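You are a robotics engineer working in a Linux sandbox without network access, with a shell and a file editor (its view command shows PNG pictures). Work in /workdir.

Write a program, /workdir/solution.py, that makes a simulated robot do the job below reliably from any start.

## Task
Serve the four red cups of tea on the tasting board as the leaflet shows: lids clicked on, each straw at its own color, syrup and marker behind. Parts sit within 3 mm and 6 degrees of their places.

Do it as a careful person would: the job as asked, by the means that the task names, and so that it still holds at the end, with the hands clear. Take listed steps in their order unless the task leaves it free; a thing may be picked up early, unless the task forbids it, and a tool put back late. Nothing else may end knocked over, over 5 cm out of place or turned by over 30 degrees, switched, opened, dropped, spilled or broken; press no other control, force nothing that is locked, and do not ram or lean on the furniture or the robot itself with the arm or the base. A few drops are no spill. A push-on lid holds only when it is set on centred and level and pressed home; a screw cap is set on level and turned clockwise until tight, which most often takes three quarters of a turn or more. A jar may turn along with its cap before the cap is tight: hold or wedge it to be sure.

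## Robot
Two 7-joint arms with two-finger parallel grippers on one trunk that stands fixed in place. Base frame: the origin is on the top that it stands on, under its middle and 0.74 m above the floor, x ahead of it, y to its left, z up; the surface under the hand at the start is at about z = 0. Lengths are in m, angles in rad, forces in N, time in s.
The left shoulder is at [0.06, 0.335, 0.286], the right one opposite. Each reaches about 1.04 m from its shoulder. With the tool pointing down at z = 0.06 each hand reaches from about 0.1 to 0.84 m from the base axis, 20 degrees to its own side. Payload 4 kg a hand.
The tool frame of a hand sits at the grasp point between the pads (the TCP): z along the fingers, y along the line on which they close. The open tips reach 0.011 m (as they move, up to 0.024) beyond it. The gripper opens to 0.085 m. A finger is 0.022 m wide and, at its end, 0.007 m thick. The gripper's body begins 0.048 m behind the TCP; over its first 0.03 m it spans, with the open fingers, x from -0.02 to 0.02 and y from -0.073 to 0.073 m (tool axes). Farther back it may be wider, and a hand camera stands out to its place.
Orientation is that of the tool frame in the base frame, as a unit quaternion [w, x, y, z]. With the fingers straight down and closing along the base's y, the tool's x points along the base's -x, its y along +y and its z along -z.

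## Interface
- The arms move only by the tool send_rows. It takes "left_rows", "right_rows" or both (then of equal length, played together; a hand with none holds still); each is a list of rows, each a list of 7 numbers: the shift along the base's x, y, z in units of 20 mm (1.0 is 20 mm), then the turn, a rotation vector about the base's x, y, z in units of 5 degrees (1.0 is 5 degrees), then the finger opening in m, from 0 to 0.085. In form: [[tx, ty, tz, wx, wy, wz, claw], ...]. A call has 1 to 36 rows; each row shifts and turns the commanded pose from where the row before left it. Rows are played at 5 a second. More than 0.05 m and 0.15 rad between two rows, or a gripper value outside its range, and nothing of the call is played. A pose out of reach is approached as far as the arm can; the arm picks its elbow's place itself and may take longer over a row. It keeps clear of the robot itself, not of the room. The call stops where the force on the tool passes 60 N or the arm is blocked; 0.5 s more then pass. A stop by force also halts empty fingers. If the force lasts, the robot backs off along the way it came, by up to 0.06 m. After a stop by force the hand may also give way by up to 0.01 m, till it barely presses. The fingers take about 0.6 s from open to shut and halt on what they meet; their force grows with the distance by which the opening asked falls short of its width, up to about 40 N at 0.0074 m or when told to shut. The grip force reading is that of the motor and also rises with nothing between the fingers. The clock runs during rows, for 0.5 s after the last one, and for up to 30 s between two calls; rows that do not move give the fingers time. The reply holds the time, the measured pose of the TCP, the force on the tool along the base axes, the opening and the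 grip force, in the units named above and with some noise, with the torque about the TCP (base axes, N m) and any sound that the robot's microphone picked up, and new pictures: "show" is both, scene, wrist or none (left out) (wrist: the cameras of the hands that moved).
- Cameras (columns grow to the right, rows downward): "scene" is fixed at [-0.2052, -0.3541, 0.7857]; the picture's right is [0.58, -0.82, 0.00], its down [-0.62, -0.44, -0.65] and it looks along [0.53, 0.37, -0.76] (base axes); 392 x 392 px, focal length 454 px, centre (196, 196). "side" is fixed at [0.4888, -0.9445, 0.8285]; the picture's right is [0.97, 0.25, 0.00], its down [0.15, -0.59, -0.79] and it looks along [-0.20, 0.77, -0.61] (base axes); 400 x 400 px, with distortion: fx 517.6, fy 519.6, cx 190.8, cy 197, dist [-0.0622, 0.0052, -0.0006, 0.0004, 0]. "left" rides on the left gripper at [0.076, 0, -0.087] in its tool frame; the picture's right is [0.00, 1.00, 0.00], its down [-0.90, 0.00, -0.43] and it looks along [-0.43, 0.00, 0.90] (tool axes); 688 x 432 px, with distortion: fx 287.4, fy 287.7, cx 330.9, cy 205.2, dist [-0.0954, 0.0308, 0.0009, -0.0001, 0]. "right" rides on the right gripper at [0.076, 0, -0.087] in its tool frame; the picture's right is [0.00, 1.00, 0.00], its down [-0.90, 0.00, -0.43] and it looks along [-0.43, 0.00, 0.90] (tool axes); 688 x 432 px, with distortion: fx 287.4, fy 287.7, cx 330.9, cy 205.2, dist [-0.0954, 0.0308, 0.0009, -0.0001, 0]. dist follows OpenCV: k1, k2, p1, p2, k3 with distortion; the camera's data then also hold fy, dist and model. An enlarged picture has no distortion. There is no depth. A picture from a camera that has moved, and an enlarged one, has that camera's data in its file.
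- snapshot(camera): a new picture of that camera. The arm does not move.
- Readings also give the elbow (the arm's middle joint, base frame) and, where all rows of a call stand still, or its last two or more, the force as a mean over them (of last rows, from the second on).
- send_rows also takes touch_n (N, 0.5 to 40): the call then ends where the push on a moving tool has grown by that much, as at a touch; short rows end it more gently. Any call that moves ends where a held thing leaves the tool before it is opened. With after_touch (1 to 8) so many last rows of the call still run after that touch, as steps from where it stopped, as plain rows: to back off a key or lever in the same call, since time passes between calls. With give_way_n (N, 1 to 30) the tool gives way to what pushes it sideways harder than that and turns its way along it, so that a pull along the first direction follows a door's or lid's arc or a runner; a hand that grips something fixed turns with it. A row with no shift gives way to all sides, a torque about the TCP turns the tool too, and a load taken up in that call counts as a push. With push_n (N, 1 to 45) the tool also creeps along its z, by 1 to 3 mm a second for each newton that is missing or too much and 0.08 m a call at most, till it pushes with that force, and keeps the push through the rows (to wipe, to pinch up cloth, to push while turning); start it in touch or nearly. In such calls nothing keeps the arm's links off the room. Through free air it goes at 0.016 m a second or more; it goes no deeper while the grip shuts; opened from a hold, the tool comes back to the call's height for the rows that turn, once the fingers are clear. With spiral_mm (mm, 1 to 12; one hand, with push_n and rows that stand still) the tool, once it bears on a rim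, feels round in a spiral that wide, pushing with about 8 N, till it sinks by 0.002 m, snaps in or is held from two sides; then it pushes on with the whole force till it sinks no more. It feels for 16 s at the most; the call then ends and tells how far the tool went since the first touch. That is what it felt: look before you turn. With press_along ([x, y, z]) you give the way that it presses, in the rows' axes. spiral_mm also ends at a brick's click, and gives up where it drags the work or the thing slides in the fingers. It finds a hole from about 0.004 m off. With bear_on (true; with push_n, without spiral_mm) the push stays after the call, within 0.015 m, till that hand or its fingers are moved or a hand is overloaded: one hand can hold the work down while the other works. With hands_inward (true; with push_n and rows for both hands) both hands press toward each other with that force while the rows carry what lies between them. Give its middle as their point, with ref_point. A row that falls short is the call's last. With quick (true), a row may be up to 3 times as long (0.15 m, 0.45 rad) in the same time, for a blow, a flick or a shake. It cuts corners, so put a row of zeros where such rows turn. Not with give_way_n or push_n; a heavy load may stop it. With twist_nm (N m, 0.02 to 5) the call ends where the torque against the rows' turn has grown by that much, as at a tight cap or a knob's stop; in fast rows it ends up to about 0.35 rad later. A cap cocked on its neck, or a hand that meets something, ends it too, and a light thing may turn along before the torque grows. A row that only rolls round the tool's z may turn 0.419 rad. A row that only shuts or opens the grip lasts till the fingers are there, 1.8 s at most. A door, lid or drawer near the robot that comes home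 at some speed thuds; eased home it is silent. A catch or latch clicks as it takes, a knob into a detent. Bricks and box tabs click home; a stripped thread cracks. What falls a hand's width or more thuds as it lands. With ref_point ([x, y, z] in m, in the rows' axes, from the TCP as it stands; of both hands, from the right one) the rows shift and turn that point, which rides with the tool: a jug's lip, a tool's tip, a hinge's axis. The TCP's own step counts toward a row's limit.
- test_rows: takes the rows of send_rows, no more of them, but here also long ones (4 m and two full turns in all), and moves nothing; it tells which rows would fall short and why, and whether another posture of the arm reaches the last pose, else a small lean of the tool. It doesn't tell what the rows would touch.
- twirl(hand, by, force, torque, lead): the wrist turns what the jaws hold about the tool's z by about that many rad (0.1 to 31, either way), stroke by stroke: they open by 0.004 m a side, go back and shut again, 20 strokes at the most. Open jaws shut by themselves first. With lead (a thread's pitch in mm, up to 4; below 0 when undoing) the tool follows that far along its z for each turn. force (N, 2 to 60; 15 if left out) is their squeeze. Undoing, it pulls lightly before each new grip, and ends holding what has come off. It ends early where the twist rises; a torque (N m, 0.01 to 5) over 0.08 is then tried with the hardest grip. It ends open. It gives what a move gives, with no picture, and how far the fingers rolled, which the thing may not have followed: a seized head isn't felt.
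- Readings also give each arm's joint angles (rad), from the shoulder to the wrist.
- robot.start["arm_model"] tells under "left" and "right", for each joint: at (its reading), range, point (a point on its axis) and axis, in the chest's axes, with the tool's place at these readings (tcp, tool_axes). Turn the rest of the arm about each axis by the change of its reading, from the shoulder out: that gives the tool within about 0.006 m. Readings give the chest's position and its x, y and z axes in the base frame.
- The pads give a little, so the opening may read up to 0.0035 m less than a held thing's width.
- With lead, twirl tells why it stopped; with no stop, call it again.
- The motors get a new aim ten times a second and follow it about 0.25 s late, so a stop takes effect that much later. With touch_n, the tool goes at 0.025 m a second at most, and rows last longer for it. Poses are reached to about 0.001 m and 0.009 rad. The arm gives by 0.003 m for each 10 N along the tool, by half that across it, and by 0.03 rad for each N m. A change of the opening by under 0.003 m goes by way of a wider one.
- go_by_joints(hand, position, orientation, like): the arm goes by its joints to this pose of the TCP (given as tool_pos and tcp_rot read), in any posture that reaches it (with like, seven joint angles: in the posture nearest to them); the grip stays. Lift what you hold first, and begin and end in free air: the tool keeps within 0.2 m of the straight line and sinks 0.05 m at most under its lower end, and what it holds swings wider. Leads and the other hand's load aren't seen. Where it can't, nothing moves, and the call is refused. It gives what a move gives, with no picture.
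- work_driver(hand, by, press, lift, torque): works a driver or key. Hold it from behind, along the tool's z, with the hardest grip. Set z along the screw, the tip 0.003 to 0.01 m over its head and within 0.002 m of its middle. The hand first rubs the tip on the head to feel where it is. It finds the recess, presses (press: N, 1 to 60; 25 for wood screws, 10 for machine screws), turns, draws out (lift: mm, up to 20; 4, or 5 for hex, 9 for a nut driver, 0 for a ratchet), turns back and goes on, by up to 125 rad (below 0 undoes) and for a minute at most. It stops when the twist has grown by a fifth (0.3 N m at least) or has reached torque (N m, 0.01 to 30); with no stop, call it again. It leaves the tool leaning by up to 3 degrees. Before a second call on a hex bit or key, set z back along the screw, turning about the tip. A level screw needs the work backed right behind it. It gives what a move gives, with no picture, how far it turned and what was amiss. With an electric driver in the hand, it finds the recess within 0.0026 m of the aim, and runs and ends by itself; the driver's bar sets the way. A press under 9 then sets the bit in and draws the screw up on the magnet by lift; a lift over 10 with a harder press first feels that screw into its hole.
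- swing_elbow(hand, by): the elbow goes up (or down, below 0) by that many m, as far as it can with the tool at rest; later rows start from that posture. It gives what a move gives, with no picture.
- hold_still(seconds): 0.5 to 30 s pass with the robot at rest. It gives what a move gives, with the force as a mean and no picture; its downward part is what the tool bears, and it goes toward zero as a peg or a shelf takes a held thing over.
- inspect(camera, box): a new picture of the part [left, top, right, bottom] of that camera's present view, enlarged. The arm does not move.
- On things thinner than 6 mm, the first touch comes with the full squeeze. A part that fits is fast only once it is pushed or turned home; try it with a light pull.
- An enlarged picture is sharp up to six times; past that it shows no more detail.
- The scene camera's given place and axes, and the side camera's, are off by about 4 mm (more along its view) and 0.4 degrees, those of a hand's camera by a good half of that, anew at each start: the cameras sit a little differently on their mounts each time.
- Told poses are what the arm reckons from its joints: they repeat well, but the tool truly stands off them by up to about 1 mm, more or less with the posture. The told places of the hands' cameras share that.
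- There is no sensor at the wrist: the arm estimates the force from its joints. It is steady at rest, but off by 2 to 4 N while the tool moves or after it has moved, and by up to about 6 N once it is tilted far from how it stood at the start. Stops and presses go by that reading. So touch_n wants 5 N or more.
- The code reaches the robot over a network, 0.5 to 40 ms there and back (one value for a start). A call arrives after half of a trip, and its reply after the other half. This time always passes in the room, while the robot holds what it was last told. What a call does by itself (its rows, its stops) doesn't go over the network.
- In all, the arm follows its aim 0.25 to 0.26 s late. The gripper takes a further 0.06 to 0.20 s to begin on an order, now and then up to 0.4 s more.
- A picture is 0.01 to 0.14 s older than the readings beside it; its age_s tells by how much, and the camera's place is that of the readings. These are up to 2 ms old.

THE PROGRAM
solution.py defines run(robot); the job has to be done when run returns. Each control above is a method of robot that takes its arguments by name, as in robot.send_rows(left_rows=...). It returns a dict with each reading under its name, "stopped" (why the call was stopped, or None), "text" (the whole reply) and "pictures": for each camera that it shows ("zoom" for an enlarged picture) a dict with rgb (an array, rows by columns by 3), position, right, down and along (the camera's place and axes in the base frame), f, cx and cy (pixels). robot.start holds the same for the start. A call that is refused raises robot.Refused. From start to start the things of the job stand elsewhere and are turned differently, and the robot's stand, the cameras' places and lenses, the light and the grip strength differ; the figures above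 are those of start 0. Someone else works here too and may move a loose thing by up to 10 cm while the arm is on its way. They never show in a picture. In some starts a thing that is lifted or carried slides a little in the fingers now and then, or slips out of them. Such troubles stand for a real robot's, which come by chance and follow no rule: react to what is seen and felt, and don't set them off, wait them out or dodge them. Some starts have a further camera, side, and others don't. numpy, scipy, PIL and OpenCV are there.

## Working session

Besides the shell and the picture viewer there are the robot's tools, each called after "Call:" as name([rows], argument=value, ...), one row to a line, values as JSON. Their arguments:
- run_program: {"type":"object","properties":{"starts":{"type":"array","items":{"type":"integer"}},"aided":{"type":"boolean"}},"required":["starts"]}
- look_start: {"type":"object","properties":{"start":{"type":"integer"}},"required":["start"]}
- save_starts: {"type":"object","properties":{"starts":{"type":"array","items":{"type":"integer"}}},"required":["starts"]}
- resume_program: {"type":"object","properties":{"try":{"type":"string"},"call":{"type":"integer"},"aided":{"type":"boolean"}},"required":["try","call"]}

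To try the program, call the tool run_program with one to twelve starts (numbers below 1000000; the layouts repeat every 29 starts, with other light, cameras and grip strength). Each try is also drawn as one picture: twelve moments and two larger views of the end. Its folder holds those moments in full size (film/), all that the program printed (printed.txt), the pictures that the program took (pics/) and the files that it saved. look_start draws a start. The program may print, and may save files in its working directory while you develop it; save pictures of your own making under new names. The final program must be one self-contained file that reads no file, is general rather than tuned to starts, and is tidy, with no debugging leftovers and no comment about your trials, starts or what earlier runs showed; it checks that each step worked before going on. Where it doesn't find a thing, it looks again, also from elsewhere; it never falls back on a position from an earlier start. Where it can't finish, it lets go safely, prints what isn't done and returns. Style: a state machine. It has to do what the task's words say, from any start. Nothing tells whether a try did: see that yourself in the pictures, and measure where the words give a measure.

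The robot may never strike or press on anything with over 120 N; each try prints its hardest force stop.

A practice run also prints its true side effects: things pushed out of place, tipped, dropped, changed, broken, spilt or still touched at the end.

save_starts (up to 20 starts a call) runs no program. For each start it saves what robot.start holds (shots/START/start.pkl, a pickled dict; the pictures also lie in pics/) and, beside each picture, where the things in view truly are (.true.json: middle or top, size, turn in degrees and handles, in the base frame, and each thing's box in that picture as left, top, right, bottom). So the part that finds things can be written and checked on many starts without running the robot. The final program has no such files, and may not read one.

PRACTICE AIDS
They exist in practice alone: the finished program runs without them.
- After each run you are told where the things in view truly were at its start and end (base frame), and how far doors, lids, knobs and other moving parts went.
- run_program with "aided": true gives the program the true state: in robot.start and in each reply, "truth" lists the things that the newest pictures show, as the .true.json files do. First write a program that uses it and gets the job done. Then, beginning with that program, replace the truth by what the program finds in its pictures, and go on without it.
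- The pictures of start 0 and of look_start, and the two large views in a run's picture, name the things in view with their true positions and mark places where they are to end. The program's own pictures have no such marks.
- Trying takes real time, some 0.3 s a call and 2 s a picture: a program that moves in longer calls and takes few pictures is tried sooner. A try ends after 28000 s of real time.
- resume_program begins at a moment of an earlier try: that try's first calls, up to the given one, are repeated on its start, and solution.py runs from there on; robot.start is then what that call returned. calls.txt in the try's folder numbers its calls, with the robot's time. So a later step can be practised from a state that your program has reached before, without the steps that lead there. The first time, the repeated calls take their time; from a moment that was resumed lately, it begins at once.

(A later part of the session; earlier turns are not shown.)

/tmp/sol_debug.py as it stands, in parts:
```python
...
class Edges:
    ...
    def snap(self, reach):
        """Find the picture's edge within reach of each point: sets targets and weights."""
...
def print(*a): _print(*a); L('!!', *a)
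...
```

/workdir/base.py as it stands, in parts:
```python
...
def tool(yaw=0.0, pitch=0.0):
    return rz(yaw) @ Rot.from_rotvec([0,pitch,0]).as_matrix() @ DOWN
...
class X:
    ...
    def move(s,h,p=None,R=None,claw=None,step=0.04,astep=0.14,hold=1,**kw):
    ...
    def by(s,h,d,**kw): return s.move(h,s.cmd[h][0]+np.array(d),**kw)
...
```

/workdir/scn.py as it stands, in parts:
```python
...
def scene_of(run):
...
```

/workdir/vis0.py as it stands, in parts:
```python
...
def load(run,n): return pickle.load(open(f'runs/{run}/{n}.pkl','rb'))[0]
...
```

View /workdir/a.png

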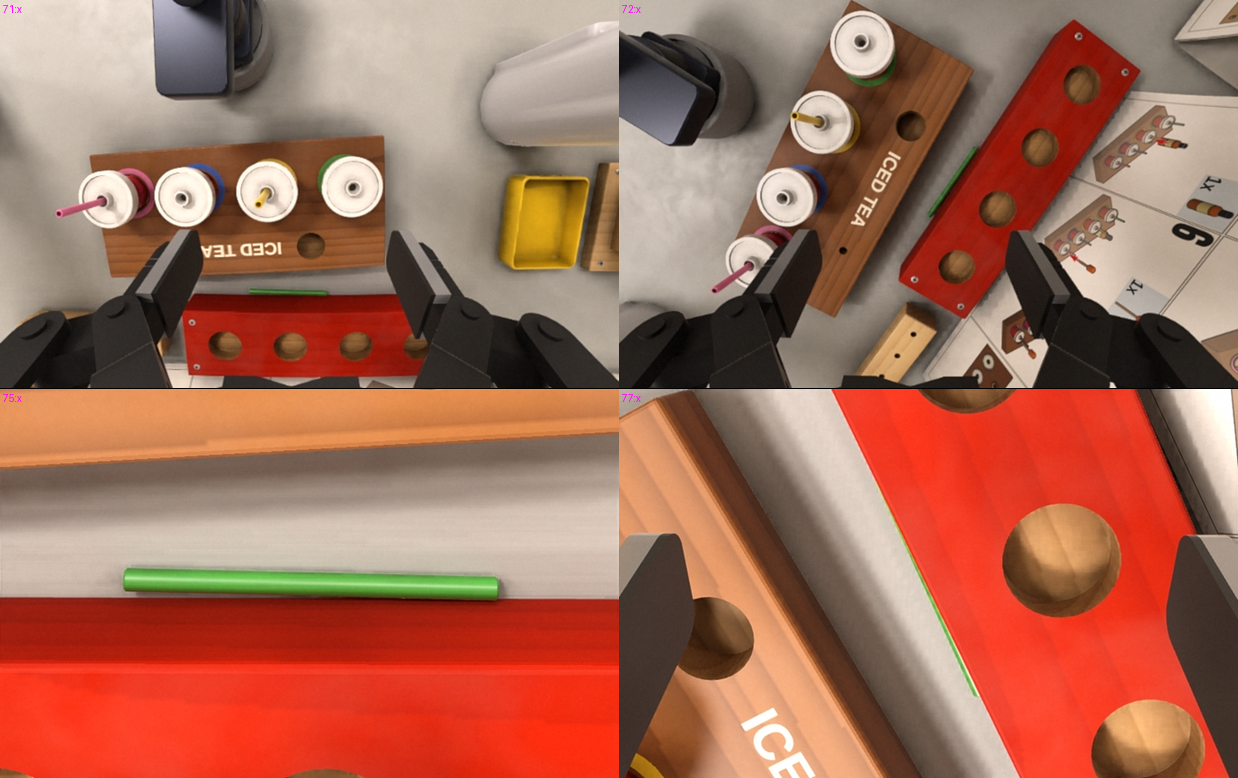

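```bash
cd /workdir; cat src/g_scene.py
```

```text
# ---------------------------------------------------------------------------------------------
# What is known about the table
# ---------------------------------------------------------------------------------------------

@dataclass(frozen=True, eq=False)
class Kind:
    """How a kind of part is found, gripped and seated.  Heights are those of its foot."""
    name: str
    shape: Shape
    likeness: Callable
    grips: tuple                # by its top, the usual one first
    rest: float                 # where it waits
    entry: float                # above the foot of its target as the two meet
    home: float                 # above the foot of its target when it is seated
    marks: Callable = None      # how it is found when it has fallen over
    lying_grip: Grip = None

    @property
    def grip(self):
        return self.grips[0]

    @property
    def stands_alone(self):
        return self.rest != STICK_IN_HOLDER

    def hold(self, grip, slant, height=None, depth=0.0):
        """The part in tool coordinates; it stands upright when the hand's pitch is this slant."""
        skew = math.remainder(slant, math.pi / 2)
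        inward, axes = Pose(UP, 0.0, skew).axes[2], Pose(UP, 0.0, slant).axes.T
        off_centre = np.clip(PAD_HALF_WIDTH * math.sin(skew), -0.005, 0.005)
        corner_drop = (PAD_HALF_WIDTH - abs(off_centre)) * abs(math.sin(skew))
        gripped = (-off_centre, 0, tip_reach(grip.width)) + (depth - corner_drop) * inward
        return Body(self.shape, gripped - (height or grip.heights[0]) * axes[:, 2], axes)


SEATING_PITCHES = (0.0, 0.15, 0.3, 0.42, 0.52)
ALL_PITCHES = (*SEATING_PITCHES, -0.42, -0.55)      # leaning back, a hand reaches close to its stand
LYING_PITCHES = (-0.25, 0.0, 0.25, 0.45)

CUPS = Kind(
    "cup", CUP, cup_likeness, rest=CUP_IN_RACK, entry=0.0, home=-0.0125,
    grips=(Grip(0.062, 0.047, 0.044, ALL_PITCHES, (0.032,)),))
LIDS = Kind(
    "lid", LID, lid_likeness, rest=0.0, entry=0.047, home=0.042, marks=lid_marks,
    grips=(Grip(0.066, 0.054, 0.047, ALL_PITCHES, (0.002,)),
           Grip(0.024, 0.0134, 0.007, (0.0,), (0.0085,))),
    lying_grip=Grip(0.063, 0.054, 0.047, LYING_PITCHES, (0.0045,), (0.006, 0.003)))
STRAWS = Kind(
    "straw", STRAW, straw_likeness, rest=STICK_IN_HOLDER, entry=0.013, home=-0.038, marks=straw_marks,
    grips=(Grip(0.018, 0.006, 0.001, SEATING_PITCHES, (0.0705,)),),
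    lying_grip=Grip(0.012, 0.006, 0.001, LYING_PITCHES, tuple(np.linspace(0.009, 0.086, 12)),
                    (0.007, 0.003)))
SYRUP = Kind(
    "syrup bottle", BOTTLE, bottle_likeness, rest=0.0, entry=0.0, home=-0.018, marks=bottle_marks,
    grips=(Grip(0.042, 0.028, 0.021, ALL_PITCHES, (0.04,)),),
    lying_grip=Grip(0.037, 0.028, 0.021, LYING_PITCHES, (0.01, 0.02), (0.009, 0.005)))
MARKERS = Kind(
    "marker", MARKER, marker_likeness, rest=STICK_IN_HOLDER, entry=0.0, home=-0.022, marks=marker_marks,
    grips=(Grip(0.035, 0.0216, 0.015, SEATING_PITCHES, (0.08,)),),
    lying_grip=Grip(0.014, 0.008, 0.002, LYING_PITCHES, tuple(np.linspace(0.008, 0.062, 7)),
                    (0.006, 0.003)))
LEAFLET_ORDER = (CUPS, LIDS, STRAWS, SYRUP, MARKERS)


@dataclass(eq=False)
class Part:
    """A loose part.  It fits the seats with the same label."""
    kind: Kind
    body: Body
    label: object = None
    astray: bool = False
    setbacks: collections.Counter = field(default_factory=collections.Counter)
    failed_picks: list = field(default_factory=list)

    @property
    def fallen(self):
        return self.body.lean > 0.09

    @property
    def block(self):
        points = self.body.surface()
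        radius = np.linalg.norm((points - self.body.middle)[:, :2], axis=1).max()
        return Block(self.body.middle, points[:, 2].max(), max(radius, 0.004))


@dataclass(eq=False)
class Seat:
    """A place for a part: in a hole of the board, or on the part in the seat below."""
    name: str
    kind: Kind
    label: object = None
    hole: Body = None
    below: "Seat" = None
    part: Part = None


class Clutter:
    """Other people's things: places that look coloured from every side."""
    top = 0.16

    def __init__(self, views, known):
        cells = PLAN[::3, ::3].astype(float)
        filled = np.ones(cells.shape[:2], bool)
        for block in known:
            filled &= block.distance(cells.reshape(-1, 3)).reshape(filled.shape) > 0.015
        points = [np.array([[0.0, 0.0, -1.0]])]
        for z in np.arange(0.012, self.top, 0.015):
            seen = plain = 0
            for view in views:
                pixels = view.lens.project(cells + z * UP)
                shown = sample(view.clear, pixels) > 0.99
                seen, plain = seen + shown, plain + shown * (sample(view.hsv[..., 1], pixels) < 0.27)
            filled &= (seen > 1) & (plain < 0.2 * seen)
            points.append(cells[ndimage.binary_opening(filled)] + z * UP)
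        self.tree = spatial.cKDTree(np.concatenate(points))

    def distance(self, points):
        return self.tree.query(points, distance_upper_bound=0.05)[0] - 0.005

    def could_touch(self, point, reach):
        return self.tree.query(point)[0] < reach + 0.1


@dataclass
class Leaflets:
    """The room that the leaflets may take up; they lean back from a line along the rack."""
    front: np.ndarray
    back: np.ndarray
    top = 0.27

    def ahead(self, points):
        return (self.front - points) @ self.back + 0.7 * points[:, 2]

    def behind(self, body):
        """They can't be where this body stands."""
        depth = np.max(-self.ahead(body.surface())) + 0.004
        return replace(self, front=self.front + max(depth, 0) * self.back)

    def distance(self, points):
        return np.maximum(np.maximum(0.82 * self.ahead(points), points[:, 2] - self.top), 0)

    def could_touch(self, point, reach):
        return self.distance(point[None])[0] < reach


@dataclass
class Walls:
    """Walls may stand anywhere beyond these limits."""
    right: float
    left: float
    back: float
    top = math.inf

    def distance(self, points):
        return np.min([points[:, 1] - self.right, self.left - points[:, 1], self.back - points[:, 0]], 0)

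    def could_touch(self, point, reach):
        return self.distance(point[None])[0] < reach


def row_block(bodies, top, half_size):
    """The stand of a row of parts."""
    feet = np.array([body.foot for body in bodies])
    along = np.linalg.svd(feet - feet.mean(0))[2][0]
    return Block(feet.mean(0), top, 0.0, half_size, math.remainder(bearing(along) + math.pi / 2, math.pi))


class Scene:
    """The board, the parts and what stands round them."""

    def __init__(self):
        self.board = self.leaflets = self.clutter = None
        self.stands, self.parts, self.lost, self.seats = [], [], [], []

    @property
    def board_block(self):
        return Block(self.board.carry(np.array([0.026, 0.0, 0.0])), BOARD_TOP, 0.0, (0.07, 0.155),
                     bearing(self.board.axes[:, 0]))

    def blocks(self, *without):
        return [*self.stands, *(part.block for part in self.parts if part not in without),
                *([self.board_block] if self.board else [])]

    def obstacles(self, *without):
        if self.clutter is None:
            return [replace(TABLE, top=0.14)]
        leaflets = self.leaflets
        for part in without:
            leaflets = leaflets.behind(part.body)
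        sides = [part.body.middle[1] + margin for part in self.parts + self.lost
                 for margin in (-0.14, 0.14)]
        walls = Walls(min(-0.7, *sides), max(0.7, *sides), leaflets.front[0] + 0.22)
        return [*self.blocks(*without), self.clutter, leaflets, walls]

    def blockers(self, *without):
        """Whatever may hide an edge from a camera."""
        return [*self.blocks(*self.parts), *(p.body for p in self.parts if p not in without)]

    def target(self, seat):
        """What the seat's part goes onto or into."""
        if seat.below:
            return seat.below.part.body
        return seat.hole.carried(self.board.foot, self.board.axes)

    def free_parts(self, kind):
        seated = [seat.part for seat in self.seats]
        return [part for part in self.parts if part.kind is kind and part not in seated]

    def lose(self, part):
        """Strike a part off the stock and its seat, to be searched for."""
        if part not in self.lost:
            self.parts.remove(part)
            self.lost.append(part)
        for seat in self.seats:
            if seat.part is part:
                seat.part = None

    def riders(self, board):
        """Where the seated parts would be with the board at this place."""
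        return {seat.part: seat.part.body.relative_to(self.board.foot, self.board.axes)
                .carried(board.foot, board.axes) for seat in self.seats if seat.part}

    def fit_board(self, guess, views, held):
        return fit(guess, views, freedoms((0.002, 0.002, 0.0007), (0, 0, 0.012)),
                   blockers=[*self.riders(guess).values(), *([held] if held else [])])

    def track_board(self, views, held=None):
        """Find the board, first where it was.  What is on it moves along.  False if not seen."""
        for guess in itertools.chain([self.board] if self.board else [], self.board_guesses(views)):
            seen = self.fit_board(guess, views, held)
            if seen.support > 0.5:
                board = replace(seen.body, foot=at_height(seen.body.foot, BOARD_TOP))
                for part, body in self.riders(board).items():
                    part.body = body
                self.board = board
                return True
        return False

    @staticmethod
    def board_guesses(views):
        """The likeliest places for a row of four rings."""
        scores = combined(ring_likeness, views, BOARD_TOP)[..., 0]
        spots, rings = np.c_[RING_SPOTS, np.zeros(4)], peaks(scores, 10, 0.1)
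        guesses = [Body(BOARD, at_height(ring - axes @ spot, BOARD_TOP), axes)
                   for axes in turned(np.outer(np.arange(-0.9, 0.9, 0.02), UP))
                   for ring in rings for spot in spots]
        yield from sorted(guesses, key=lambda guess: -np.sqrt(ndimage.map_coordinates(
            scores, ((guess.carry(spots) - PLAN[0, 0]) / CELL)[:, :2].T, order=1).clip(0)).sum())[:2]

    def calibrate(self, arm, views):
        """Find how the camera sits on the hand from views of the board."""
        edges = []
        for view in views:
            seen = fit(self.board, [view], freedoms((0.003, 0.003, 0.002), (0.004, 0.004, 0.01)))
            if seen.support > 0.7:
                edges.append(Edges(seen.body, view))
                edges[-1].snap(0.0006)
        if len(edges) < 2:
            return False
        scales = np.r_[0.0015, 0.0015, 0.002, [0.004] * 3, 0.005, 0.005, 0.0004, 0.001, 0.001, 0.02,
                       [0.00025] * 3 * len(edges)]

        def misses(parameters):
            fix, twist, slack = np.split(parameters * scales, [6, 12])
            return np.concatenate([
                e.misses(self.board.moved(twist + np.r_[shift, 0, 0, 0], self.board.foot),
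                         e.view.told_lens.corrected(fix))
                for e, shift in zip(edges, slack.reshape(-1, 3))])

        parameters = solve(misses, np.zeros(len(scales)))
        arm.camera_fix = (parameters * scales)[:6]
        return np.abs(parameters[12:]).max() < 5

    def sight(self, part, views, leeway, hidden=()):
        """Fit a part near where it is thought to be, in the nearest three of the views."""
        body, blockers = part.body, [*self.blockers(part), *hidden]
        views = sorted((view for view in views if view.shows(body.middle[None]).all() or len(views) < 4),
                       key=lambda view: np.linalg.norm(view.lens.origin - body.middle))[:3]
        tilt = freedoms((0, 0, 0), (0.02, 0.02, 0) if part.body.lean > 0.04 else (0, 0, 0), body.axes)
        return fit(body, views, np.r_[freedoms((leeway, leeway, 0.0007)), tilt], body.middle, blockers)

    def shows_seated(self, seat, views):
        """Whether the views show a part upright and at the right height where it was seated."""
        part = seat.part
        seen = fit(part.body, views, freedoms((0.0015, 0.0015, 0.001), (0.03, 0.03, 0)),
                   blockers=self.blockers(part))
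        seated = (seen.support > 0.38 and seen.body.lean < 0.1
                  and np.abs(seen.body.foot - part.body.foot).max() < 0.0055)
        if seated:
            part.body = seen.body
        return seated

    def check_colour(self, straw, view):
        """Whether a close view bears out a straw's label; if not, two straws swap labels."""
        colours = colours_at([view], np.linspace(straw.body.at(0.03), straw.body.at(0.09), 12))
        label, seen = straw.label, max(colours, key=colours.get)
        if colours[seen] < colours[label] + 0.2:
            return True
        for other in self.free_parts(STRAWS):
            if other.label == seen:
                other.label = label
        straw.label = seen
        return False

    def standing(self, kind, views, count, z, near=None):
        """Parts of a kind that stand upright at this height, the clearest first.

        Yellow straws come last, since a green one blurs with the wood into yellow.
        """
        scores = combined(kind.likeness, views, z, kind.shape.height)
        if near is not None:
            scores[np.linalg.norm(PLAN - at_height(near, 0.0), axis=2) > 0.26] = 0
        found = []
        for channel, label in enumerate(HUES if kind is STRAWS else [None]):
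            layer, fits = scores[..., channel], []
            known = [part.body.foot for part in self.parts + found if part.kind is kind]
            spots = [spot for spot in peaks(layer, count + 8, 0.1)
                     if all(apart(spot, foot) > 0.02 for foot in known)]
            for spot in spots[:count + 3]:
                part = Part(kind, Body(kind.shape, at_height(spot, z)), label)
                holder = [Block(spot, z + 0.021, 0.02)] if z == STICK_IN_HOLDER else []
                part.body, support = self.sight(part, views, 0.004, holder)
                if (support > 0.33 and layer[cell_of(spot)] > 0.4 * layer.max()
                        and (kind is not SYRUP or bottle_paint(views, part.body) > 0.3)):
                    fits.append((support + layer[cell_of(spot)], part))
            found += [part for _, part in sorted(fits, key=lambda pair: -pair[0])[:count]]
        return found

    def sightings(self, part, views, centre, reach, hints):
        """Fits for a lost part near the centre, the clearest first and one for each place.

        They start from the hints and, if the part can fall over, from a sweep of all attitudes.
        """
        kind, bodies = part.kind, list(hints)
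        sweep = kind.marks and Sweep(kind.shape, views, [
            kind.marks(view, view.pixels_per_metre(centre) / 1000, part.label) for view in views])
        if sweep:
            bodies += sweep.best(sweep.seeds(centre, reach, self.blocks()), 6)
        if kind is LIDS:
            bodies += [body.flipped() for body in bodies]
        fits = [fit(body, views, freedoms((0.001, 0.001, 0.002), (0.03, 0.03, 0), body.axes),
                    body.middle, self.blockers()) for body in bodies]
        if sweep:
            fits = [Fit(body, support * min(sweep.paint_on(body) / 0.4, 1)) for body, support in fits]
        places = [other.body.middle for other in self.parts if other.kind is kind]
        solids = [TABLE, self.board_block, *(other.body for other in self.parts)]
        for seen in sorted(fits, key=lambda seen: -seen.support):
            if (all(np.linalg.norm(seen.body.middle - place) > 0.015 for place in places)
                    and not any(solid.contains(seen.body.middle) for solid in solids)):
                places.append(seen.body.middle)
                yield seen

    def guesses(self, part, views, centre):
        """Where a lost part seems to stand or lie."""
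        heights = () if part.kind is STRAWS else {part.kind.rest, 0.0, 0.035}
        hints = [new.body for z in heights for new in self.standing(part.kind, views, 2, z, centre)]
        fits = list(self.sightings(part, views, centre, 0.2, hints)) if views else []
        return [seen.body for seen in fits[:3] if seen.support > 0.25]

    def confirm(self, part, guess, views):
        """Take a lost part back into stock if close views show it near the guess."""
        seen = len(views) > 1 and next(self.sightings(part, views, guess.middle, 0.05, [guess]), None)
        if not seen or seen.support < 0.45:
            return False
        part.body, part.astray = seen.body, True
        if part.kind is STRAWS and part.body.lean > math.pi / 2:
            part.body = part.body.flipped()
        if part.body.lean < 0.04:
            part.body = Body(part.kind.shape, part.body.middle - part.kind.shape.height / 2 * UP)
        self.parts.append(part)
        return True

    def take_stock(self, views):
        """Find all parts and their surroundings.  Returns the kinds of which some are missing."""
        self.parts = []
        found = {kind: self.standing(kind, views, count, kind.rest)
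                 for kind, count in ((CUPS, 4), (LIDS, 4), (SYRUP, 1), (MARKERS, 1))}
        found[STRAWS] = [part for marker in found[MARKERS]
                         for part in self.standing(STRAWS, views, 1, STRAWS.rest, marker.body.foot)]
        missing = [kind for kind in LEAFLET_ORDER
                   if len(found[kind]) < (1 if kind in (SYRUP, MARKERS) else 4)]
        self.parts = [part for kind in LEAFLET_ORDER for part in found[kind]]
        if CUPS in missing or STRAWS in missing:
            return missing
        for index, cup in enumerate(sorted(found[CUPS], key=lambda part: -part.body.foot[1])):
            cup.label = index
        rack = row_block([part.body for part in found[CUPS]], 0.038, (0.044, 0.16))
        holder = row_block([part.body for part in found[STRAWS] + found[MARKERS]], 0.028, (0.023, 0.09))
        self.stands = [rack, holder]
        self.leaflets = Leaflets(rack.centre + 0.045 * level(rack.yaw), level(rack.yaw))
        self.clutter = Clutter(views, self.blocks())
        self.lay_out_seats(views)
        return missing

    def lay_out_seats(self, views):
        def hole(shape, spot):
            return Body(shape, np.array([*spot, 0.0]))

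        self.seats = [Seat("the syrup bottle", SYRUP, hole=hole(BIG_HOLE, BIG_HOLE_SPOT)),
                      Seat("the marker", MARKERS, hole=hole(SMALL_HOLE, SMALL_HOLE_SPOT))]
        paint = np.array([0.024 * level(angle) for angle in np.arange(0, math.tau, 0.3)])
        rings = [colours_at(views, self.board.carry(paint + (*spot, 0.0))) for spot in RING_SPOTS]
        colours = max(itertools.permutations(HUES),
                      key=lambda order: sum(ring[colour] for ring, colour in zip(rings, order)))
        for index, (spot, colour) in enumerate(zip(RING_SPOTS, colours)):
            cup = Seat(f"the cup at {colour}", CUPS, index, hole=hole(RING, spot))
            lid = Seat(f"the lid at {colour}", LIDS, below=cup)
            self.seats += [cup, lid, Seat(f"the {colour} straw", STRAWS, colour, below=lid)]
```

```bash
cd /workdir; sed -n 1,135p src/c_outlines.py; cat src/y_drop.py src/w_straws.py; cat src/z_debug.py | head -110
```

```text
# ---------------------------------------------------------------------------------------------
# Shapes, and fitting their outlines to pictures
# ---------------------------------------------------------------------------------------------

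ANY, BRIGHTER, DARKER, BLUER = (0, 0, 0), (1, 1, 1), (-1, -1, -1), (-1, 1, 1)

# The arc of a circle that counts for an eye above it, and for one below it.
ON_TOP, UNDERNEATH = ("all", "none"), ("none", "all")
TOP_RIM, BOTTOM_RIM = ("all", "near"), ("near", "all")
TOP_END, BOTTOM_END = ("far", "near"), ("near", "far")
BAND = ("near", "near")


class Circle(NamedTuple):
    """An edge round a shape's axis; inside is how its inside differs from its outside."""
    radius: float
    height: float
    arcs: tuple = ON_TOP
    inside: tuple = ANY
    centre: tuple = (0.0, 0.0)
    oval: float = 0.0


class Wall(NamedTuple):
    """A stretch of an upright cylinder or cone, seen by its two sides."""
    radius: float
    bottom: float
    top: float
    flare: float = 0.0


@dataclass(frozen=True, eq=False)
class Shape:
    """Edges that show in pictures, and the solid as (height, radius) pairs from the foot up."""
    circles: tuple
    walls: tuple = ()
    solid: tuple = ((0.0, 0.0), (0.0001, 0.0))
    hollow_up_to: float = 0.0

    @property
    def height(self):
        return self.solid[-1][0]

    @property
    def radius(self):
        return max(radius for _, radius in self.solid)


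@dataclass(frozen=True, eq=False)
class Body:
    """A shape in the base frame; it stands on its foot, along the last of its axes."""
    shape: Shape
    foot: np.ndarray
    axes: np.ndarray = field(default_factory=lambda: np.eye(3))

    @property
    def lean(self):
        return math.acos(np.clip(self.axes[2, 2], -1, 1))

    @property
    def middle(self):
        return self.at(self.shape.height / 2)

    def at(self, height):
        return self.foot + height * self.axes[:, 2]

    def carry(self, points):
        return self.foot + points @ self.axes.T

    def moved(self, twist, pivot):
        """Turned about the pivot by twist[3:], then shifted by twist[:3]."""
        turn = turned(twist[3:])
        return Body(self.shape, pivot + turn @ (self.foot - pivot) + twist[:3], turn @ self.axes)

    def flipped(self):
        return Body(self.shape, self.at(self.shape.height), self.axes * (1, -1, -1))

    def carried(self, pos, axes):
        """A body given in tool coordinates, for the tool at this pose."""
        return Body(self.shape, pos + axes @ self.foot, axes @ self.axes)

    def relative_to(self, pos, axes):
        return self.carried(-pos @ axes, axes.T)

    def wall(self, heights, eye):
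        """Points at these heights on the side that faces the eye."""
        facing = level(bearing((eye - self.foot) @ self.axes))
        radii = np.interp(heights, *zip(*self.shape.solid))
        return self.carry(np.outer(radii, facing) + np.outer(heights, UP))

    def surface(self):
        """Points on the solid."""
        heights = np.linspace(0, self.shape.height, math.ceil(self.shape.height / 0.012) + 1)
        radii = np.interp(heights, *zip(*self.shape.solid))
        spokes = np.array([level(angle) for angle in np.arange(12) * math.tau / 12])
        return self.carry((radii[:, None, None] * spokes + heights[:, None, None] * UP)
                          .reshape(-1, 3))

    def contains(self, point):
        x, y, z = (point - self.foot) @ self.axes
        return math.hypot(x, y) < np.interp(z, *zip(*self.shape.solid), left=0, right=0)

    def hides(self, points, eye):
        """Which of the points the solid hides from the eye."""
        points, eye = (points - self.foot) @ self.axes, (eye - self.foot) @ self.axes
        heights = np.linspace(self.shape.hollow_up_to, self.shape.height, 32)
        radii = np.interp(heights, *zip(*self.shape.solid))
        share = (heights - points[:, 2:]) / (eye[2] - points[:, 2:])
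        crossing = points[:, None, :2] + share[..., None] * (eye - points)[:, None, :2]
        return ((share > 0) & (np.abs(heights - points[:, 2:]) > 0.003)
                & (np.linalg.norm(crossing, axis=2) < radii)).any(1)

    def outline(self, eye):
        """Edge points facing the eye, in own axes: rows of point, tangent, outward, inside."""
        eye = (eye - self.foot) @ self.axes
        rows = []
        for radius, height, arcs, inside, centre, oval in self.shape.circles:
            angles = np.linspace(0, math.tau, int(16 + 1600 * radius), endpoint=False)
            outward = np.stack([np.cos(angles), np.sin(angles), 0 * angles], 1)
            points = radius * outward * (1 + oval, 1 - oval, 1) + (*centre, height)
            facing = np.sum(outward * unit(eye - points), 1)
            edge = np.stack(np.broadcast_arrays(points, np.cross(UP, outward), outward, inside), 1)
            counts = {"all": facing < 2, "near": facing > 0.03, "far": facing < 0, "none": facing > 2}
            rows.append(edge[counts[arcs[int(eye[2] < height)]]])
        for radius, bottom, top, flare in self.shape.walls:
            grazing = (radius + flare * eye[2]) / math.hypot(*eye[:2])
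            heights = np.arange(bottom + 0.001, top, 0.0025)[:, None]
            for side in (-1, 1) if grazing < 0.7 else ():
                outward = level(bearing(eye) + side * math.acos(grazing))
                slope = UP + flare * outward
                rows.append(np.stack(np.broadcast_arrays(radius * outward + heights * slope, slope,
                                                         outward, ANY), 1))
        return np.concatenate(rows)




# ---- practice only: let go of parts in mid-carry and record how they land ----
_rng = np.random.default_rng(int(time.time() * 1000) % 2 ** 31)
_get = _Robot.__getattr__
def _ga(s, name):
    call = _get(s, name)
    if name != 'send_rows': return call
    def g(**k):
        job = _G['job']
        if _G['state'] in ('carry',) and job.hold and _G.get('want') and _G['want'](job):
            key = job.arm.side + '_rows'; rows = k[key]; i = int(_rng.integers(min(3, len(rows) - 1), len(rows)))
            claw = rows[0][6]; kind = job.plan.part.kind
            rows = [list(r) for r in rows[:i + 3]]
            for r in rows[i:]: r[6] = min(job.plan.grip.width + 0.006, 0.085)
            call(**{key: rows})
            rep = dict(call(**{key: [[0, 0, 0, 0, 0, 0, claw]]}))
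            rep['stopped'] = 'the held thing left the tool'; _G['drops'] = _G.get('drops', 0) + 1
            _G['dropped'] = _G.get('dropped', []) + [job.plan.part]
            L('   DROP', kind.name, i, len(k[key]))
            return rep
        return call(**k)
    return g
_Robot.__getattr__ = _ga
_G['want'] = lambda job: job.plan.part.kind is STRAWS and job.plan.part not in _G.get('dropped', [])
_choose = Job.choose
def _ch(self):
    r = _choose(self)
    return State.FINISH if r is State.APPROACH and self.plan.part.kind is SYRUP else r
Job.choose = _ch
MOST_SETBACKS = 16


# ---- debug ----
import pickle, time, traceback
_log = open('log.txt', 'w'); _G = {'truth': {}, 'n': 0, 'clock': 0, 'job': None, 'views': [], 'state': ''}
def L(*a): _print(f"{_G['clock']:6.1f}", *a, file=_log, flush=True)
def _mm(v): return np.round(np.asarray(v, float) * 1000, 1).tolist()
_print = print
def print(*a): _print(*a); L('!!', *a)
class _Robot:
    def __init__(s, r): s.r = r; s.start = r.start; s.Refused = r.Refused; s.note(r.start)
    def note(s, rep):
        _G['clock'] = rep.get('clock', _G['clock'])
        if rep.get('truth'): _G['truth'] = rep['truth']
    def __getattr__(s, name):
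        def call(**k):
            _G['n'] += 1
            if _G['n'] > 1600: raise RuntimeError('call cap')
            try: rep = getattr(s.r, name)(**k)
            except s.Refused as e: L(f"   #{_G['n']} REFUSED", name, str(e)[:200]); raise
            s.note(rep)
            if name == 'test_rows':
                if 'fall short' in rep['text'] and _G.get('lt') != _G['clock']: _G['lt'] = _G['clock']; L('   test:', rep['text'][:200].replace('\n', ' | '))
                return rep
            extra = [l for l in rep['text'].split('\n') if not l.startswith(('clock', 'left', 'right', 'chest'))]
            if name == 'send_rows':
                sd = 'left' if 'left_rows' in k else 'right'; rows = k[sd + '_rows']
                L(f"   #{_G['n']} {sd[0]} {len(rows)}r", _mm(rep[sd + '_tool_pos']), 'F', rep[sd + '_contact_force'], 'w', rep[sd + '_width'], rep[sd + '_grip_force'], 'el', round(rep[sd + '_elbow'][2], 2), np.round(rep[sd + '_joint angles'], 2).tolist() if len(rows) > 9 else '', {x: k[x] for x in k if 'rows' not in x} or '', ' | '.join(extra).replace('the force on the tool changed by as much as was asked', 'TOUCH').replace("; the commanded pose now lies on the row's line as far along as the tool got", '')[:200])
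            elif name in ('swing_elbow', 'go_by_joints'):
                sd = k['hand']; L(f"   #{_G['n']} {name}", k.get('by', ''), _mm(rep[sd + '_tool_pos']), 'el', rep[sd + '_elbow'], np.round(rep[sd + '_joint angles'], 2).tolist(), ' | '.join(extra)[:200])
            return rep
        return call
def _near(body):
    name = {CUP: 'sample cup', PINCHED_CUP: 'sample cup', LID: 'cup lid', STRAW: 'straw', BOTTLE: 'bottle', MARKER: 'marker', BOARD: 'board'}.get(body.shape)
    c = body.at(body.shape.height / 2)
    ts = [t for t in _G['truth'] or [] if name and name in t['name']]
    if not ts: return ''
    t = min(ts, key=lambda t: np.linalg.norm(t['centre'] - c))
    return f"true {_mm(t['centre'])} tilt {t['tilt']} err {_mm(c - t['centre'])}"
_names = {CUP: 'cup', PINCHED_CUP: 'pcup', LID: 'lid', STRAW: 'straw', BOTTLE: 'bottle', MARKER: 'marker', BOARD: 'board', RING: 'ring', BIG_HOLE: 'big', SMALL_HOLE: 'small'}
_fit = fit
def fit(body, views, freedom, pivot=None, blockers=()):
    r = _fit(body, views, freedom, pivot, blockers)
    if _G['state'] not in ('survey',) and not _G.get('quiet'):
        L('   fit', _names[body.shape], [v.n for v in views], round(float(r.support), 2), _mm(r.body.foot), 'd', _mm(r.body.foot - body.foot), 'lean', np.round(np.degrees(r.body.axes[:2, 2]), 1).tolist(), _near(r.body))
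        _G['fits'].append((_G['state'], _names[body.shape], [v.n for v in views], r.body.foot, r.body.axes, r.support, body.foot, body.axes))
    return r
_G['fits'] = []
_sightings, _standing = Scene.sightings, Scene.standing
def _st(self, *a):
    _G['quiet'] = True; r = _standing(self, *a); _G['quiet'] = False
    return r
def _si(self, part, views, centre, reach, hints):
    _G['quiet'] = True; r = list(_sightings(self, part, views, centre, reach, hints)); _G['quiet'] = False
    _G.setdefault('finds', []).append(dict(kind=part.kind.name, label=part.label, views=[v.n for v in views], centre=centre, reach=reach, hints=[(h.foot, h.axes) for h in hints], truth=_G['truth'],
        board=(self.board.foot, self.board.axes), stands=[vars(b) for b in self.stands], parts=[(p.kind.name, p.label, p.body.foot, p.body.axes) for p in self.parts]))
    for s in r[:3 if reach > 0.1 else 1]:
        L('   sight', reach, part.kind.name, [v.n for v in views], round(float(s.support), 2), _mm(s.body.middle), 'lean', round(math.degrees(s.body.lean)), _near(s.body))
    if r: _G['fits'].append((_G['state'], _names[r[0].body.shape], [v.n for v in views], r[0].body.foot, r[0].body.axes, r[0].support, 0, 0))
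    return iter(r)
Scene.sightings, Scene.standing = _si, _st
_cc = Scene.check_colour
def _cl(self, straw, view):
    L('   colour', straw.label, {k: round(float(v), 2) for k, v in colours_at([view], np.linspace(straw.body.at(0.03), straw.body.at(0.09), 12)).items()})
    return _cc(self, straw, view)
Scene.check_colour = _cl
_vinit = View.__init__
def _vi(self, picture, arm):
    _vinit(self, picture, arm); self.n = len(_G['views'])
    p = {k: v for k, v in picture.items() if k != 'rgb'}
    _G['views'].append(dict(pic=p, png=cv2.imencode('.png', picture['rgb'])[1], side=arm.side, pos=arm.pos, axes=arm.axes, width=arm.width, truth=_G['truth'], state=_G['state'], call=_G['n']))
View.__init__ = _vi
def _wrap(name):
    f = getattr(Job, name)
    def g(self):
        _G['state'] = name; p = self.plan; _G[name] = _G.get(name, 0) + 1
        L(name.upper(), *([p.seat.name, p.arm.side, 'cost', round(p.cost, 1), 'yaw', round(p.yaw, 2), 'slant', round(slant(p.hold), 2), 'h', round(gripped_height(p.hold), 3), _mm(p.part.body.foot), 'lean', round(p.part.body.lean, 2)] if name == 'approach' else []))
        r = f(self)
        if name == 'survey':
            for a in self.arms: L('   fix', a.side, _mm(a.camera_fix), a.colour_gains.round(2))
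            for q in self.scene.parts: L('   part', q.kind.name, q.label, _mm(q.body.foot))
        return r
    setattr(Job, name, g)
_np = Planner.next_plan
def _npl(self, seats, parts, active):
    r = _np(self, seats, parts, active)
    for p in parts:
        if p.astray and (not r or not r.part.astray):
            L('   NOPLAN', p.kind.name, _mm(p.body.middle), 'lean', round(math.degrees(p.body.lean)))
            sc = self.scene; _G.setdefault('noplan', []).append(dict(part=sc.parts.index(p), seated=[sc.parts.index(s.part) if s.part else None for s in sc.seats], board=(sc.board.foot, sc.board.axes), parts=[(q.kind.name, q.label, q.body.foot, q.body.axes) for q in sc.parts], view=len(_G['views']) - 1))
    return r
Planner.next_plan = _npl
for _s in State:
    if _s is not State.DONE: _wrap(_s.name.lower())
def run(robot):
    robot = _Robot(robot); job = _G['job'] = Job(robot); t = time.process_time()
    try: job.run()
    except Exception: L(traceback.format_exc()); _print(traceback.format_exc()[-600:])
    _print(_verdict(robot, job))
    _print('calls', _G['n'], 'views', len(_G['views']), 'clock', _G['clock'], 'cpu', round(time.process_time() - t), 'setbacks', job.setbacks)
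    pickle.dump(dict(views=_G['views'], fits=_G['fits'], finds=_G.get('finds', []), noplan=_G.get('noplan', []), fix={a.side: a.camera_fix for a in job.arms}, gains={a.side: a.colour_gains for a in job.arms}), open('dump.pkl', 'wb'))

def _verdict(robot, job):
    return 'searches %d' % _G.get('search', 0)
```

```bash
cd /workdir; for d in runs/*/; do n=$(grep -c "DROP\|held thing left\|has left the" $d/log.txt 2>/dev/null); p=$(grep NOPLAN $d/log.txt 2>/dev/null | cut -c8- | sort -u | tr -d ',' | tr '\n' ';'); [ -n "$p" ] && echo "$(basename $d) $p"; done | cut -c1-220; echo; for k in straw lid marker "syrup" cup; do echo $k $(cat runs/*/log.txt 2>/dev/null | grep -c "DROP $k"); done; cat t22.py | head -50
```

```text
033_start6    NOPLAN straw [293.8 -197.5 2.7] lean 90;   NOPLAN straw [303.8 -166.1 19.3] lean 69;
033_start7    NOPLAN straw [309.3 -55.0 29.3] lean 90;
034_start11    NOPLAN straw [336.6 -131.3 3.0] lean 90;   NOPLAN straw [369.1 -122.4 2.4] lean 90;   NOPLAN straw [374.9 -70.9 2.9] lean 90;
034_start6    NOPLAN straw [288.0 -5.7 4.9] lean 85;
035_start28    NOPLAN lid [243.7 3.6 57.9] lean 59;
045_start72    NOPLAN straw [287.4 63.8 3.3] lean 90;

straw 44
lid 39
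marker 8
syrup 9
cup 4
from scn import *
import glob
for run in ['033_start6','033_start7','033_start8','033_start9','034_start6','034_start11']:
    D=Dump(run); sc,pl=scene_of(run); K={k.name:k for k in LEAFLET_ORDER}; seen=set()
    for c in D.d['noplan']:
        sc.board=Body(BOARD,*c['board']); sc.parts=[Part(K[k],Body(K[k].shape,f,a),l) for k,l,f,a in c['parts']]
        for s,i in zip(sc.seats,c['seated']): s.part=None if i is None else sc.parts[i]
        p=sc.parts[c['part']]; key=tuple(mm(p.body.middle).round())
        if key in seen: continue
        seen.add(key)
        sc.parts=[q for q in sc.parts if q is p or not q.fallen]
        ps=pl.plans([s for s in sc.seats if s.kind is p.kind and not s.part],[p])
        b=min(ps,key=lambda x:x.cost,default=None)
        print(run,key,b and (round(b.cost,1),b.arm.side,round(slant(b.hold),2),round(gripped_height(b.hold),3),b.grip.opening))
```

```bash
cd /workdir; cat exp5.py | head -40; cat base.py | head -60; cat scn.py; sed -n 345,350p runs/045_start72/calls.txt | cut -c1-200; cat ed.py
```

```text
def tipz(w): return 0.011+0.05715*(np.sqrt(1-(-0.0924+w/2/0.05715)**2)-0.7603)
def run(robot):
    x=X(robot); h='left'
    x.move('right',[0.35,-0.5,0.4],tool(-1.0))
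    ring=[np.array([0.1989-0.00073*k,-0.1076+0.0749*k]) for k in range(4)]
    def fine(p):
        for i in range(4):
            e=np.r_[p-x.pos(h)[:2],0]
            if np.linalg.norm(e)<0.00025: break
            x.by(h,e,hold=2)
    def at(p,z,**kw): x.move(h,[p[0],p[1],z],**kw)
    for k,(cy,rk) in enumerate([(-0.007,0),(0.068,1)]):
        c=[0.385,cy]
        at(c,0.16,R=tool(0),claw=0.062); at(c,0.078); x.grip(h,[0.045,0.043][k]); x.snap(h,f'cupg{k}')
        at(c,0.15,step=0.015); at(ring[rk],0.15,step=0.02); at(ring[rk],0.092,step=0.02,hold=2); x.snap(h,f'cuph{k}')
        at(ring[rk],0.05,touch_n=6,step=0.005); x.snap(h,f'cupd{k}'); x.grip(h,0.062); x.by(h,[0,0,0.05]); x.snap(h,f'cupe{k}'); at(ring[rk],0.16)
    for k,(c,yaw) in enumerate([((0.336,-0.244),0.9),((0.138,-0.202),0)]):
        at(c,0.18,R=tool(yaw),claw=0.066); at(c,0.06); at(c,tipz(0.053)+0.002,step=0.01); x.grip(h,0.047); x.snap(h,f'lidg{k}')
        at(c,0.16); at(ring[k],0.16,R=tool(0.0)); at(ring[k],0.10,hold=2); x.snap(h,f'lidh{k}'); at(ring[k],0.088,hold=2); fine(ring[k])
        at(ring[k],0.06,touch_n=6,step=0.003); x.snap(h,f'lidd{k}')
        for i in range(6):
            x.by(h,[0,0,-0.0012],hold=2)
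            if x.last[h+'_contact_force'][2]>25: break
        x.grip(h,0.064); x.by(h,[0,0,0.05]); x.snap(h,f'lide{k}'); at(ring[k],0.18)
    for k,(c,off) in enumerate([((0.395,-0.144),0),((0.395,-0.216),0.0015)]):
        at(c,0.22,R=tool(0.6),claw=0.018); at(c,0.11); fine(np.array(c)); at(c,0.102,step=0.01); x.grip(h,0.002); x.snap(h,f'strg{k}')
        at(c,0.22,step=0.02); at(ring[k],0.22,R=tool(0.0)); at(ring[k],0.165,hold=2); fine(ring[k]+[off,0]); p=x.snap(h,f'strh{k}'); x.zoom(h,box(p,[*ring[k],0.07],115),f'strz{k}')
        x.by(h,[0,0,-0.07],touch_n=6,step=0.004); p=x.snap(h,f'strd{k}');x.zoom(h,box(p,[*ring[k],0.07],115),f'strdz{k}')
        if x.pos(h)[2]>0.14:
            x.move(h,push_n=8,spiral_mm=3,hold=3)
            x.by(h,[0,0,-0.06],touch_n=6,step=0.004)
        x.grip(h,0.018); at(ring[k],0.22)
import numpy as np, cv2, pickle, json, time
from scipy.spatial.transform import Rotation as Rot
np.set_printoptions(precision=4,suppress=True,linewidth=200)
DOWN = np.diag([-1.0, 1.0, -1.0])
def rz(a): return Rot.from_rotvec([0,0,a]).as_matrix()
def tool(yaw=0.0, pitch=0.0):
    return rz(yaw) @ Rot.from_rotvec([0,pitch,0]).as_matrix() @ DOWN
def q2m(q): return Rot.from_quat([q[1],q[2],q[3],q[0]]).as_matrix()
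def m2q(m):
    q=Rot.from_matrix(m).as_quat(); return [float(q[3]),float(q[0]),float(q[1]),float(q[2])]
class X:
    def __init__(s, robot):
        s.r=robot; s.last=robot.start; s.n=0; s.log=open('log.txt','w')
        s.claw={h:min(0.085,s.last[h+'_width']) for h in ('left','right')}
        s.cmd={h:(s.pos(h),s.rot(h)) for h in ('left','right')}
    def pos(s,h): return np.array(s.last[h+'_tool_pos'])
    def rot(s,h): return q2m(s.last[h+'_tcp_rot'])
    def rep(s,h,tag=''):
        p,R=s.cmd[h]; L=s.last
        print(h[0],tag,'at',s.pos(h)*1e3,'e',((s.pos(h)-p)*1e3).round(1),(Rot.from_matrix(s.rot(h)@R.T).as_rotvec()*1e3).round(0),'F',L[h+'_contact_force'],'w',L[h+'_width'],L[h+'_grip_force'],'q',np.round(L[h+'_joint angles'],2),'t',L['clock'], s.extra(),file=s.log,flush=True)
    def move(s,h,p=None,R=None,claw=None,step=0.04,astep=0.14,hold=1,**kw):
        p0,R0=s.cmd[h]
        p=p0 if p is None else np.array(p,float); R=R0 if R is None else R
        if claw is not None: s.claw[h]=claw
        d=p-p0; w=Rot.from_matrix(R@R0.T).as_rotvec()
        n=max(1,int(np.ceil(max(np.linalg.norm(d)/step,np.linalg.norm(w)/astep))))
        rows=[[*map(float,d/n/0.02),*map(float,w/n/np.radians(5)),s.claw[h]]]*n+[[0,0,0,0,0,0,s.claw[h]]]*hold
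        s.cmd[h]=(p,R)
        while rows:
            s.last=s.r.send_rows(**{h+'_rows':rows[:36]},**kw); rows=rows[36:]
            if s.last['stopped'] or 'out of reach' in s.last['text'] or 'push_n' in kw:
                if 'touch_n' in kw and 'line' in (s.last['stopped'] or ''):
                    u=d/np.linalg.norm(d); s.cmd[h]=(p0+u*((s.pos(h)-p0)@u),R)
                else: s.cmd[h]=(s.pos(h),s.rot(h))
                break
        s.rep(h,str(kw) if kw else '')
        return s.last
    def by(s,h,d,**kw): return s.move(h,s.cmd[h][0]+np.array(d),**kw)
    def joints(s,h,p,R,like=None):
        kw={} if like is None else {'like':list(like)}
        s.last=s.r.go_by_joints(hand=h,position=list(map(float,p)),orientation=m2q(R),**kw); s.cmd[h]=(np.array(p,float),R); s.rep(h,'joints')
    def still(s,h,t=0.5):
        s.last=s.r.hold_still(seconds=t); s.rep(h,'still')
    def extra(s):
        return [l[:230] for l in s.last['text'].split('\n') if not l.startswith(('left_','right_','clock','chest')) and 'joints allow' not in l and 'so far' not in l]
    def snap(s,c,name=None):
        r=s.r.snapshot(camera=c); p=r['pictures'][c]
        s.n+=1
        pickle.dump((p,r.get('truth'),{k:v for k,v in s.last.items() if k not in('pictures','truth')}),open(f'{name or s.n}.pkl','wb'))
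        return p
    def zoom(s,c,box,name=None):
        r=s.r.inspect(camera=c,box=box); p=r['pictures']['zoom']
        s.n+=1
        pickle.dump((p,r.get('truth'),{k:v for k,v in s.last.items() if k not in('pictures','truth')}),open(f'{name or s.n}.pkl','wb'))
        return p
    def grip(s,h,w,n=1):
        s.claw[h]=w
        s.last=s.r.send_rows(**{h+'_rows':[[0,0,0,0,0,0,w]]*n}); s.rep(h,f'grip {w}')
def proj(p,P):
    d=np.array(P)-p['position']; c=np.array([d@p['right'],d@p['down'],d@p['along']])
# scenes for offline planning tests
from off import *
import os
class Rob:
    Refused=RuntimeError
    def __init__(s,n): s.start=pickle.load(open(f'shots/{n}/start.pkl','rb'))
def scene_of(run):
    f=f'runs/{run}/scene.pkl'
    D=Dump(run)
    if not os.path.exists(f):
        vs=[D.view(n) for n in range(len(D.d['views'])) if D.d['views'][n]['state']=='survey']
        sc=Scene(); sc.track_board(vs[-3:]); sc.take_stock(vs)
        pickle.dump(dict(board=(sc.board.foot,sc.board.axes),stands=[vars(b) for b in sc.stands],parts=[(p.kind.name,p.label,p.body.foot,p.body.axes) for p in sc.parts],
          clutter=sc.clutter.tree.data,seats=[s.label for s in sc.seats if s.kind is STRAWS]),open(f,'wb'))
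    d=pickle.load(open(f,'rb')); sc=Scene(); K={k.name:k for k in LEAFLET_ORDER}
    sc.board=Body(BOARD,*d['board']); sc.stands=[Block(**b) for b in d['stands']]
    sc.parts=[Part(K[k],Body(K[k].shape,f,a),l) for k,l,f,a in d['parts']]
    r=sc.stands[0]; sc.leaflets=Leaflets(r.centre+0.045*level(r.yaw),level(r.yaw))
    sc.clutter=Clutter.__new__(Clutter); sc.clutter.tree=spatial.cKDTree(d['clutter'])
    hole=lambda sh,sp: Body(sh,np.array([*sp,0.0]))
    sc.seats=[Seat('bottle',SYRUP,hole=hole(BIG_HOLE,BIG_HOLE_SPOT)),Seat('marker',MARKERS,hole=hole(SMALL_HOLE,SMALL_HOLE_SPOT))]
    for i,(sp,c) in enumerate(zip(RING_SPOTS,d['seats'])):
        cup=Seat('cup',CUPS,i,hole=hole(RING,sp)); lid=Seat('lid',LIDS,below=cup); sc.seats+=[cup,lid,Seat('straw',STRAWS,c,below=lid)]
    rob=Rob(0); arms=[Arm(rob,'right'),Arm(rob,'left')]
    for a in arms: a.pos,a.axes=a.rest.pos,a.rest.axes
    return sc,Planner(sc,arms)
def fill(sc,kind,count=4):
    for seat in [s for s in sc.seats if s.kind is kind and not s.part][:count]:
        p=[p for p in sc.free_parts(kind) if p.label==seat.label][0]
        p.body=Body(kind.shape,sc.target(seat).foot+kind.home*UP); seat.part=p
345 485.3 s inspect
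346 485.4 s test_rows
347 488.5 s send_rows
348 488.6 s inspect
349 495.9 s test_rows
350 499.1 s send_rows
def sub(path, old, new):
    path='/workdir/src/'+path
    s=open(path).read(); assert s.count(old)==1, (path, old[:70], s.count(old)); open(path,'w').write(s.replace(old,new))
def between(path, a, b, new):
    path='/workdir/src/'+path
    s=open(path).read(); assert s.count(a)==1, (path,a,s.count(a)); i=s.index(a); j=s.index(b,i+len(a)) if b else len(s)
    open(path,'w').write(s[:i]+new+s[j:])
```

```bash
cd /workdir; cp solution.py /tmp/sol_debug.py; python3 - <<'E'
import pickle,numpy as np
d=pickle.load(open('runs/045_start72/dump.pkl','rb'))
c=d['noplan'][0]; k,l,f,a=c['parts'][c['part']]; print(k,l,f,a[:,2], f+0.095*a[:,2])
from scn import *
sc,pl=scene_of('045_start72'); print(sc.stands, sc.board_block)
E
cat > exp6.py <<'E'
def run(robot):
    x=X(robot); h='right'
    x.move(h,[0.30,0.0,0.22],R=tool(0.6),claw=0.0)
    x.move(h,[0.2779,0.064,0.2],R=tool(0.0))
    x.move(h,[0.2779,0.064,0.045],step=0.02); x.snap(h,'a')
    x.move(h,[0.2779,0.064,0.026],step=0.003,touch_n=6); x.snap(h,'b')
    x.by(h,[0,-0.05,0],step=0.005,push_n=8); x.snap(h,'c')
    x.by(h,[0,-0.05,0],step=0.005,push_n=8); x.snap(h,'d')
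    x.by(h,[0,-0.04,0],step=0.005,push_n=8); x.snap(h,'e')
    x.by(h,[0,0,0.1],step=0.01); x.snap(h,'f')
E
cat base.py exp6.py > solution.py
```

```text
straw green [0.28633691 0.01626172 0.00322494] [2.16082567e-02 9.99766164e-01 8.36635600e-04] [0.2883897  0.1112395  0.00330442]
[Block(centre=array([0.33425992, 0.10519437, 0.02614742]), top=0.038, radius=0.0, half_size=(0.044, 0.16), yaw=0.006578298051797438), Block(centre=array([ 0.34530208, -0.17904846,  0.00664735]), top=0.028, radius=0.0, half_size=(0.023, 0.09), yaw=0.006316163867844837)] Block(centre=array([0.1769607, 0.0130589, 0.032    ]), top=0.032, radius=0.0, half_size=(0.07, 0.155), yaw=0.06313270603133284)
```

Call:
resume_program(try="045_start72", call=348, aided=true)

```text
start 72: the program ran to its end; ended at 507 s after 14 calls; force stops 0; side effects: none; picture: runs/046_start72/film.png
truly, at the start (base frame, m): tasting board middle [0.178, 0.012, 0.016], turned -86.0 degrees; sample cup middle [0.335, 0.218, 0.049], turned -90.0 degrees; reusable straw middle [0.345, -0.18, 0.055], turned -90.0 degrees; sample cup middle [0.335, 0.143, 0.049], turned -90.0 degrees; reusable straw middle [0.345, -0.108, 0.055], turned -90.0 degrees; sample cup middle [0.335, 0.068, 0.049], turned -90.0 degrees; reusable straw middle [0.345, -0.216, 0.055], turned -90.0 degrees; sample cup middle [0.336, -0.008, 0.049], turned -90.0 degrees; reusable straw middle [0.345, -0.144, 0.055], turned -90.0 degrees; syrup bottle middle [0.401, -0.242, 0.038], turned 14.0 degrees; order marker middle [0.345, -0.252, 0.057], turned -90.0 degrees; cup lid middle [0.159, -0.263, 0.007], turned -96.0 degrees; cup lid middle [0.154, 0.241, 0.007], turned 15.0 degrees; cup lid middle [0.249, -0.221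, 0.007], turned -107.0 degrees; cup lid middle [0.251, 0.266, 0.007], turned -115.0 degrees; leaflet middle [0.485, 0.046, 0.133], turned -88.0 degrees
truly, at the end (base frame, m): tasting board middle [0.178, 0.012, 0.016], turned -86.0 degrees; sample cup middle [0.145, 0.124, 0.043], turned 150.0 degrees; reusable straw middle [0.287, 0.064, 0.003], turned 179.0 degrees; sample cup middle [0.15, 0.049, 0.043], turned -152.0 degrees; reusable straw middle [0.15, 0.049, 0.071], turned -120.0 degrees; sample cup middle [0.155, -0.027, 0.043], turned -130.0 degrees; reusable straw middle [0.345, -0.216, 0.055], turned -90.0 degrees; sample cup middle [0.158, -0.102, 0.043], turned -153.0 degrees; reusable straw middle [0.158, -0.102, 0.071], turned 180.0 degrees; syrup bottle middle [0.401, -0.242, 0.038], turned 14.0 degrees; order marker middle [0.345, -0.252, 0.057], turned -90.0 degrees; cup lid middle [0.155, -0.027, 0.068], turned -52.0 degrees; cup lid middle [0.145, 0.124, 0.068], turned 30.0 degrees; cup lid middle [0.158, -0.102, 0.068], turned -45.0 degrees; cup lid middle [0.15, 0.049, 0.068], turned 170.0 degrees; leaflet middle [0.485, 0.046, 0.133], turned -88.0 degrees
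```

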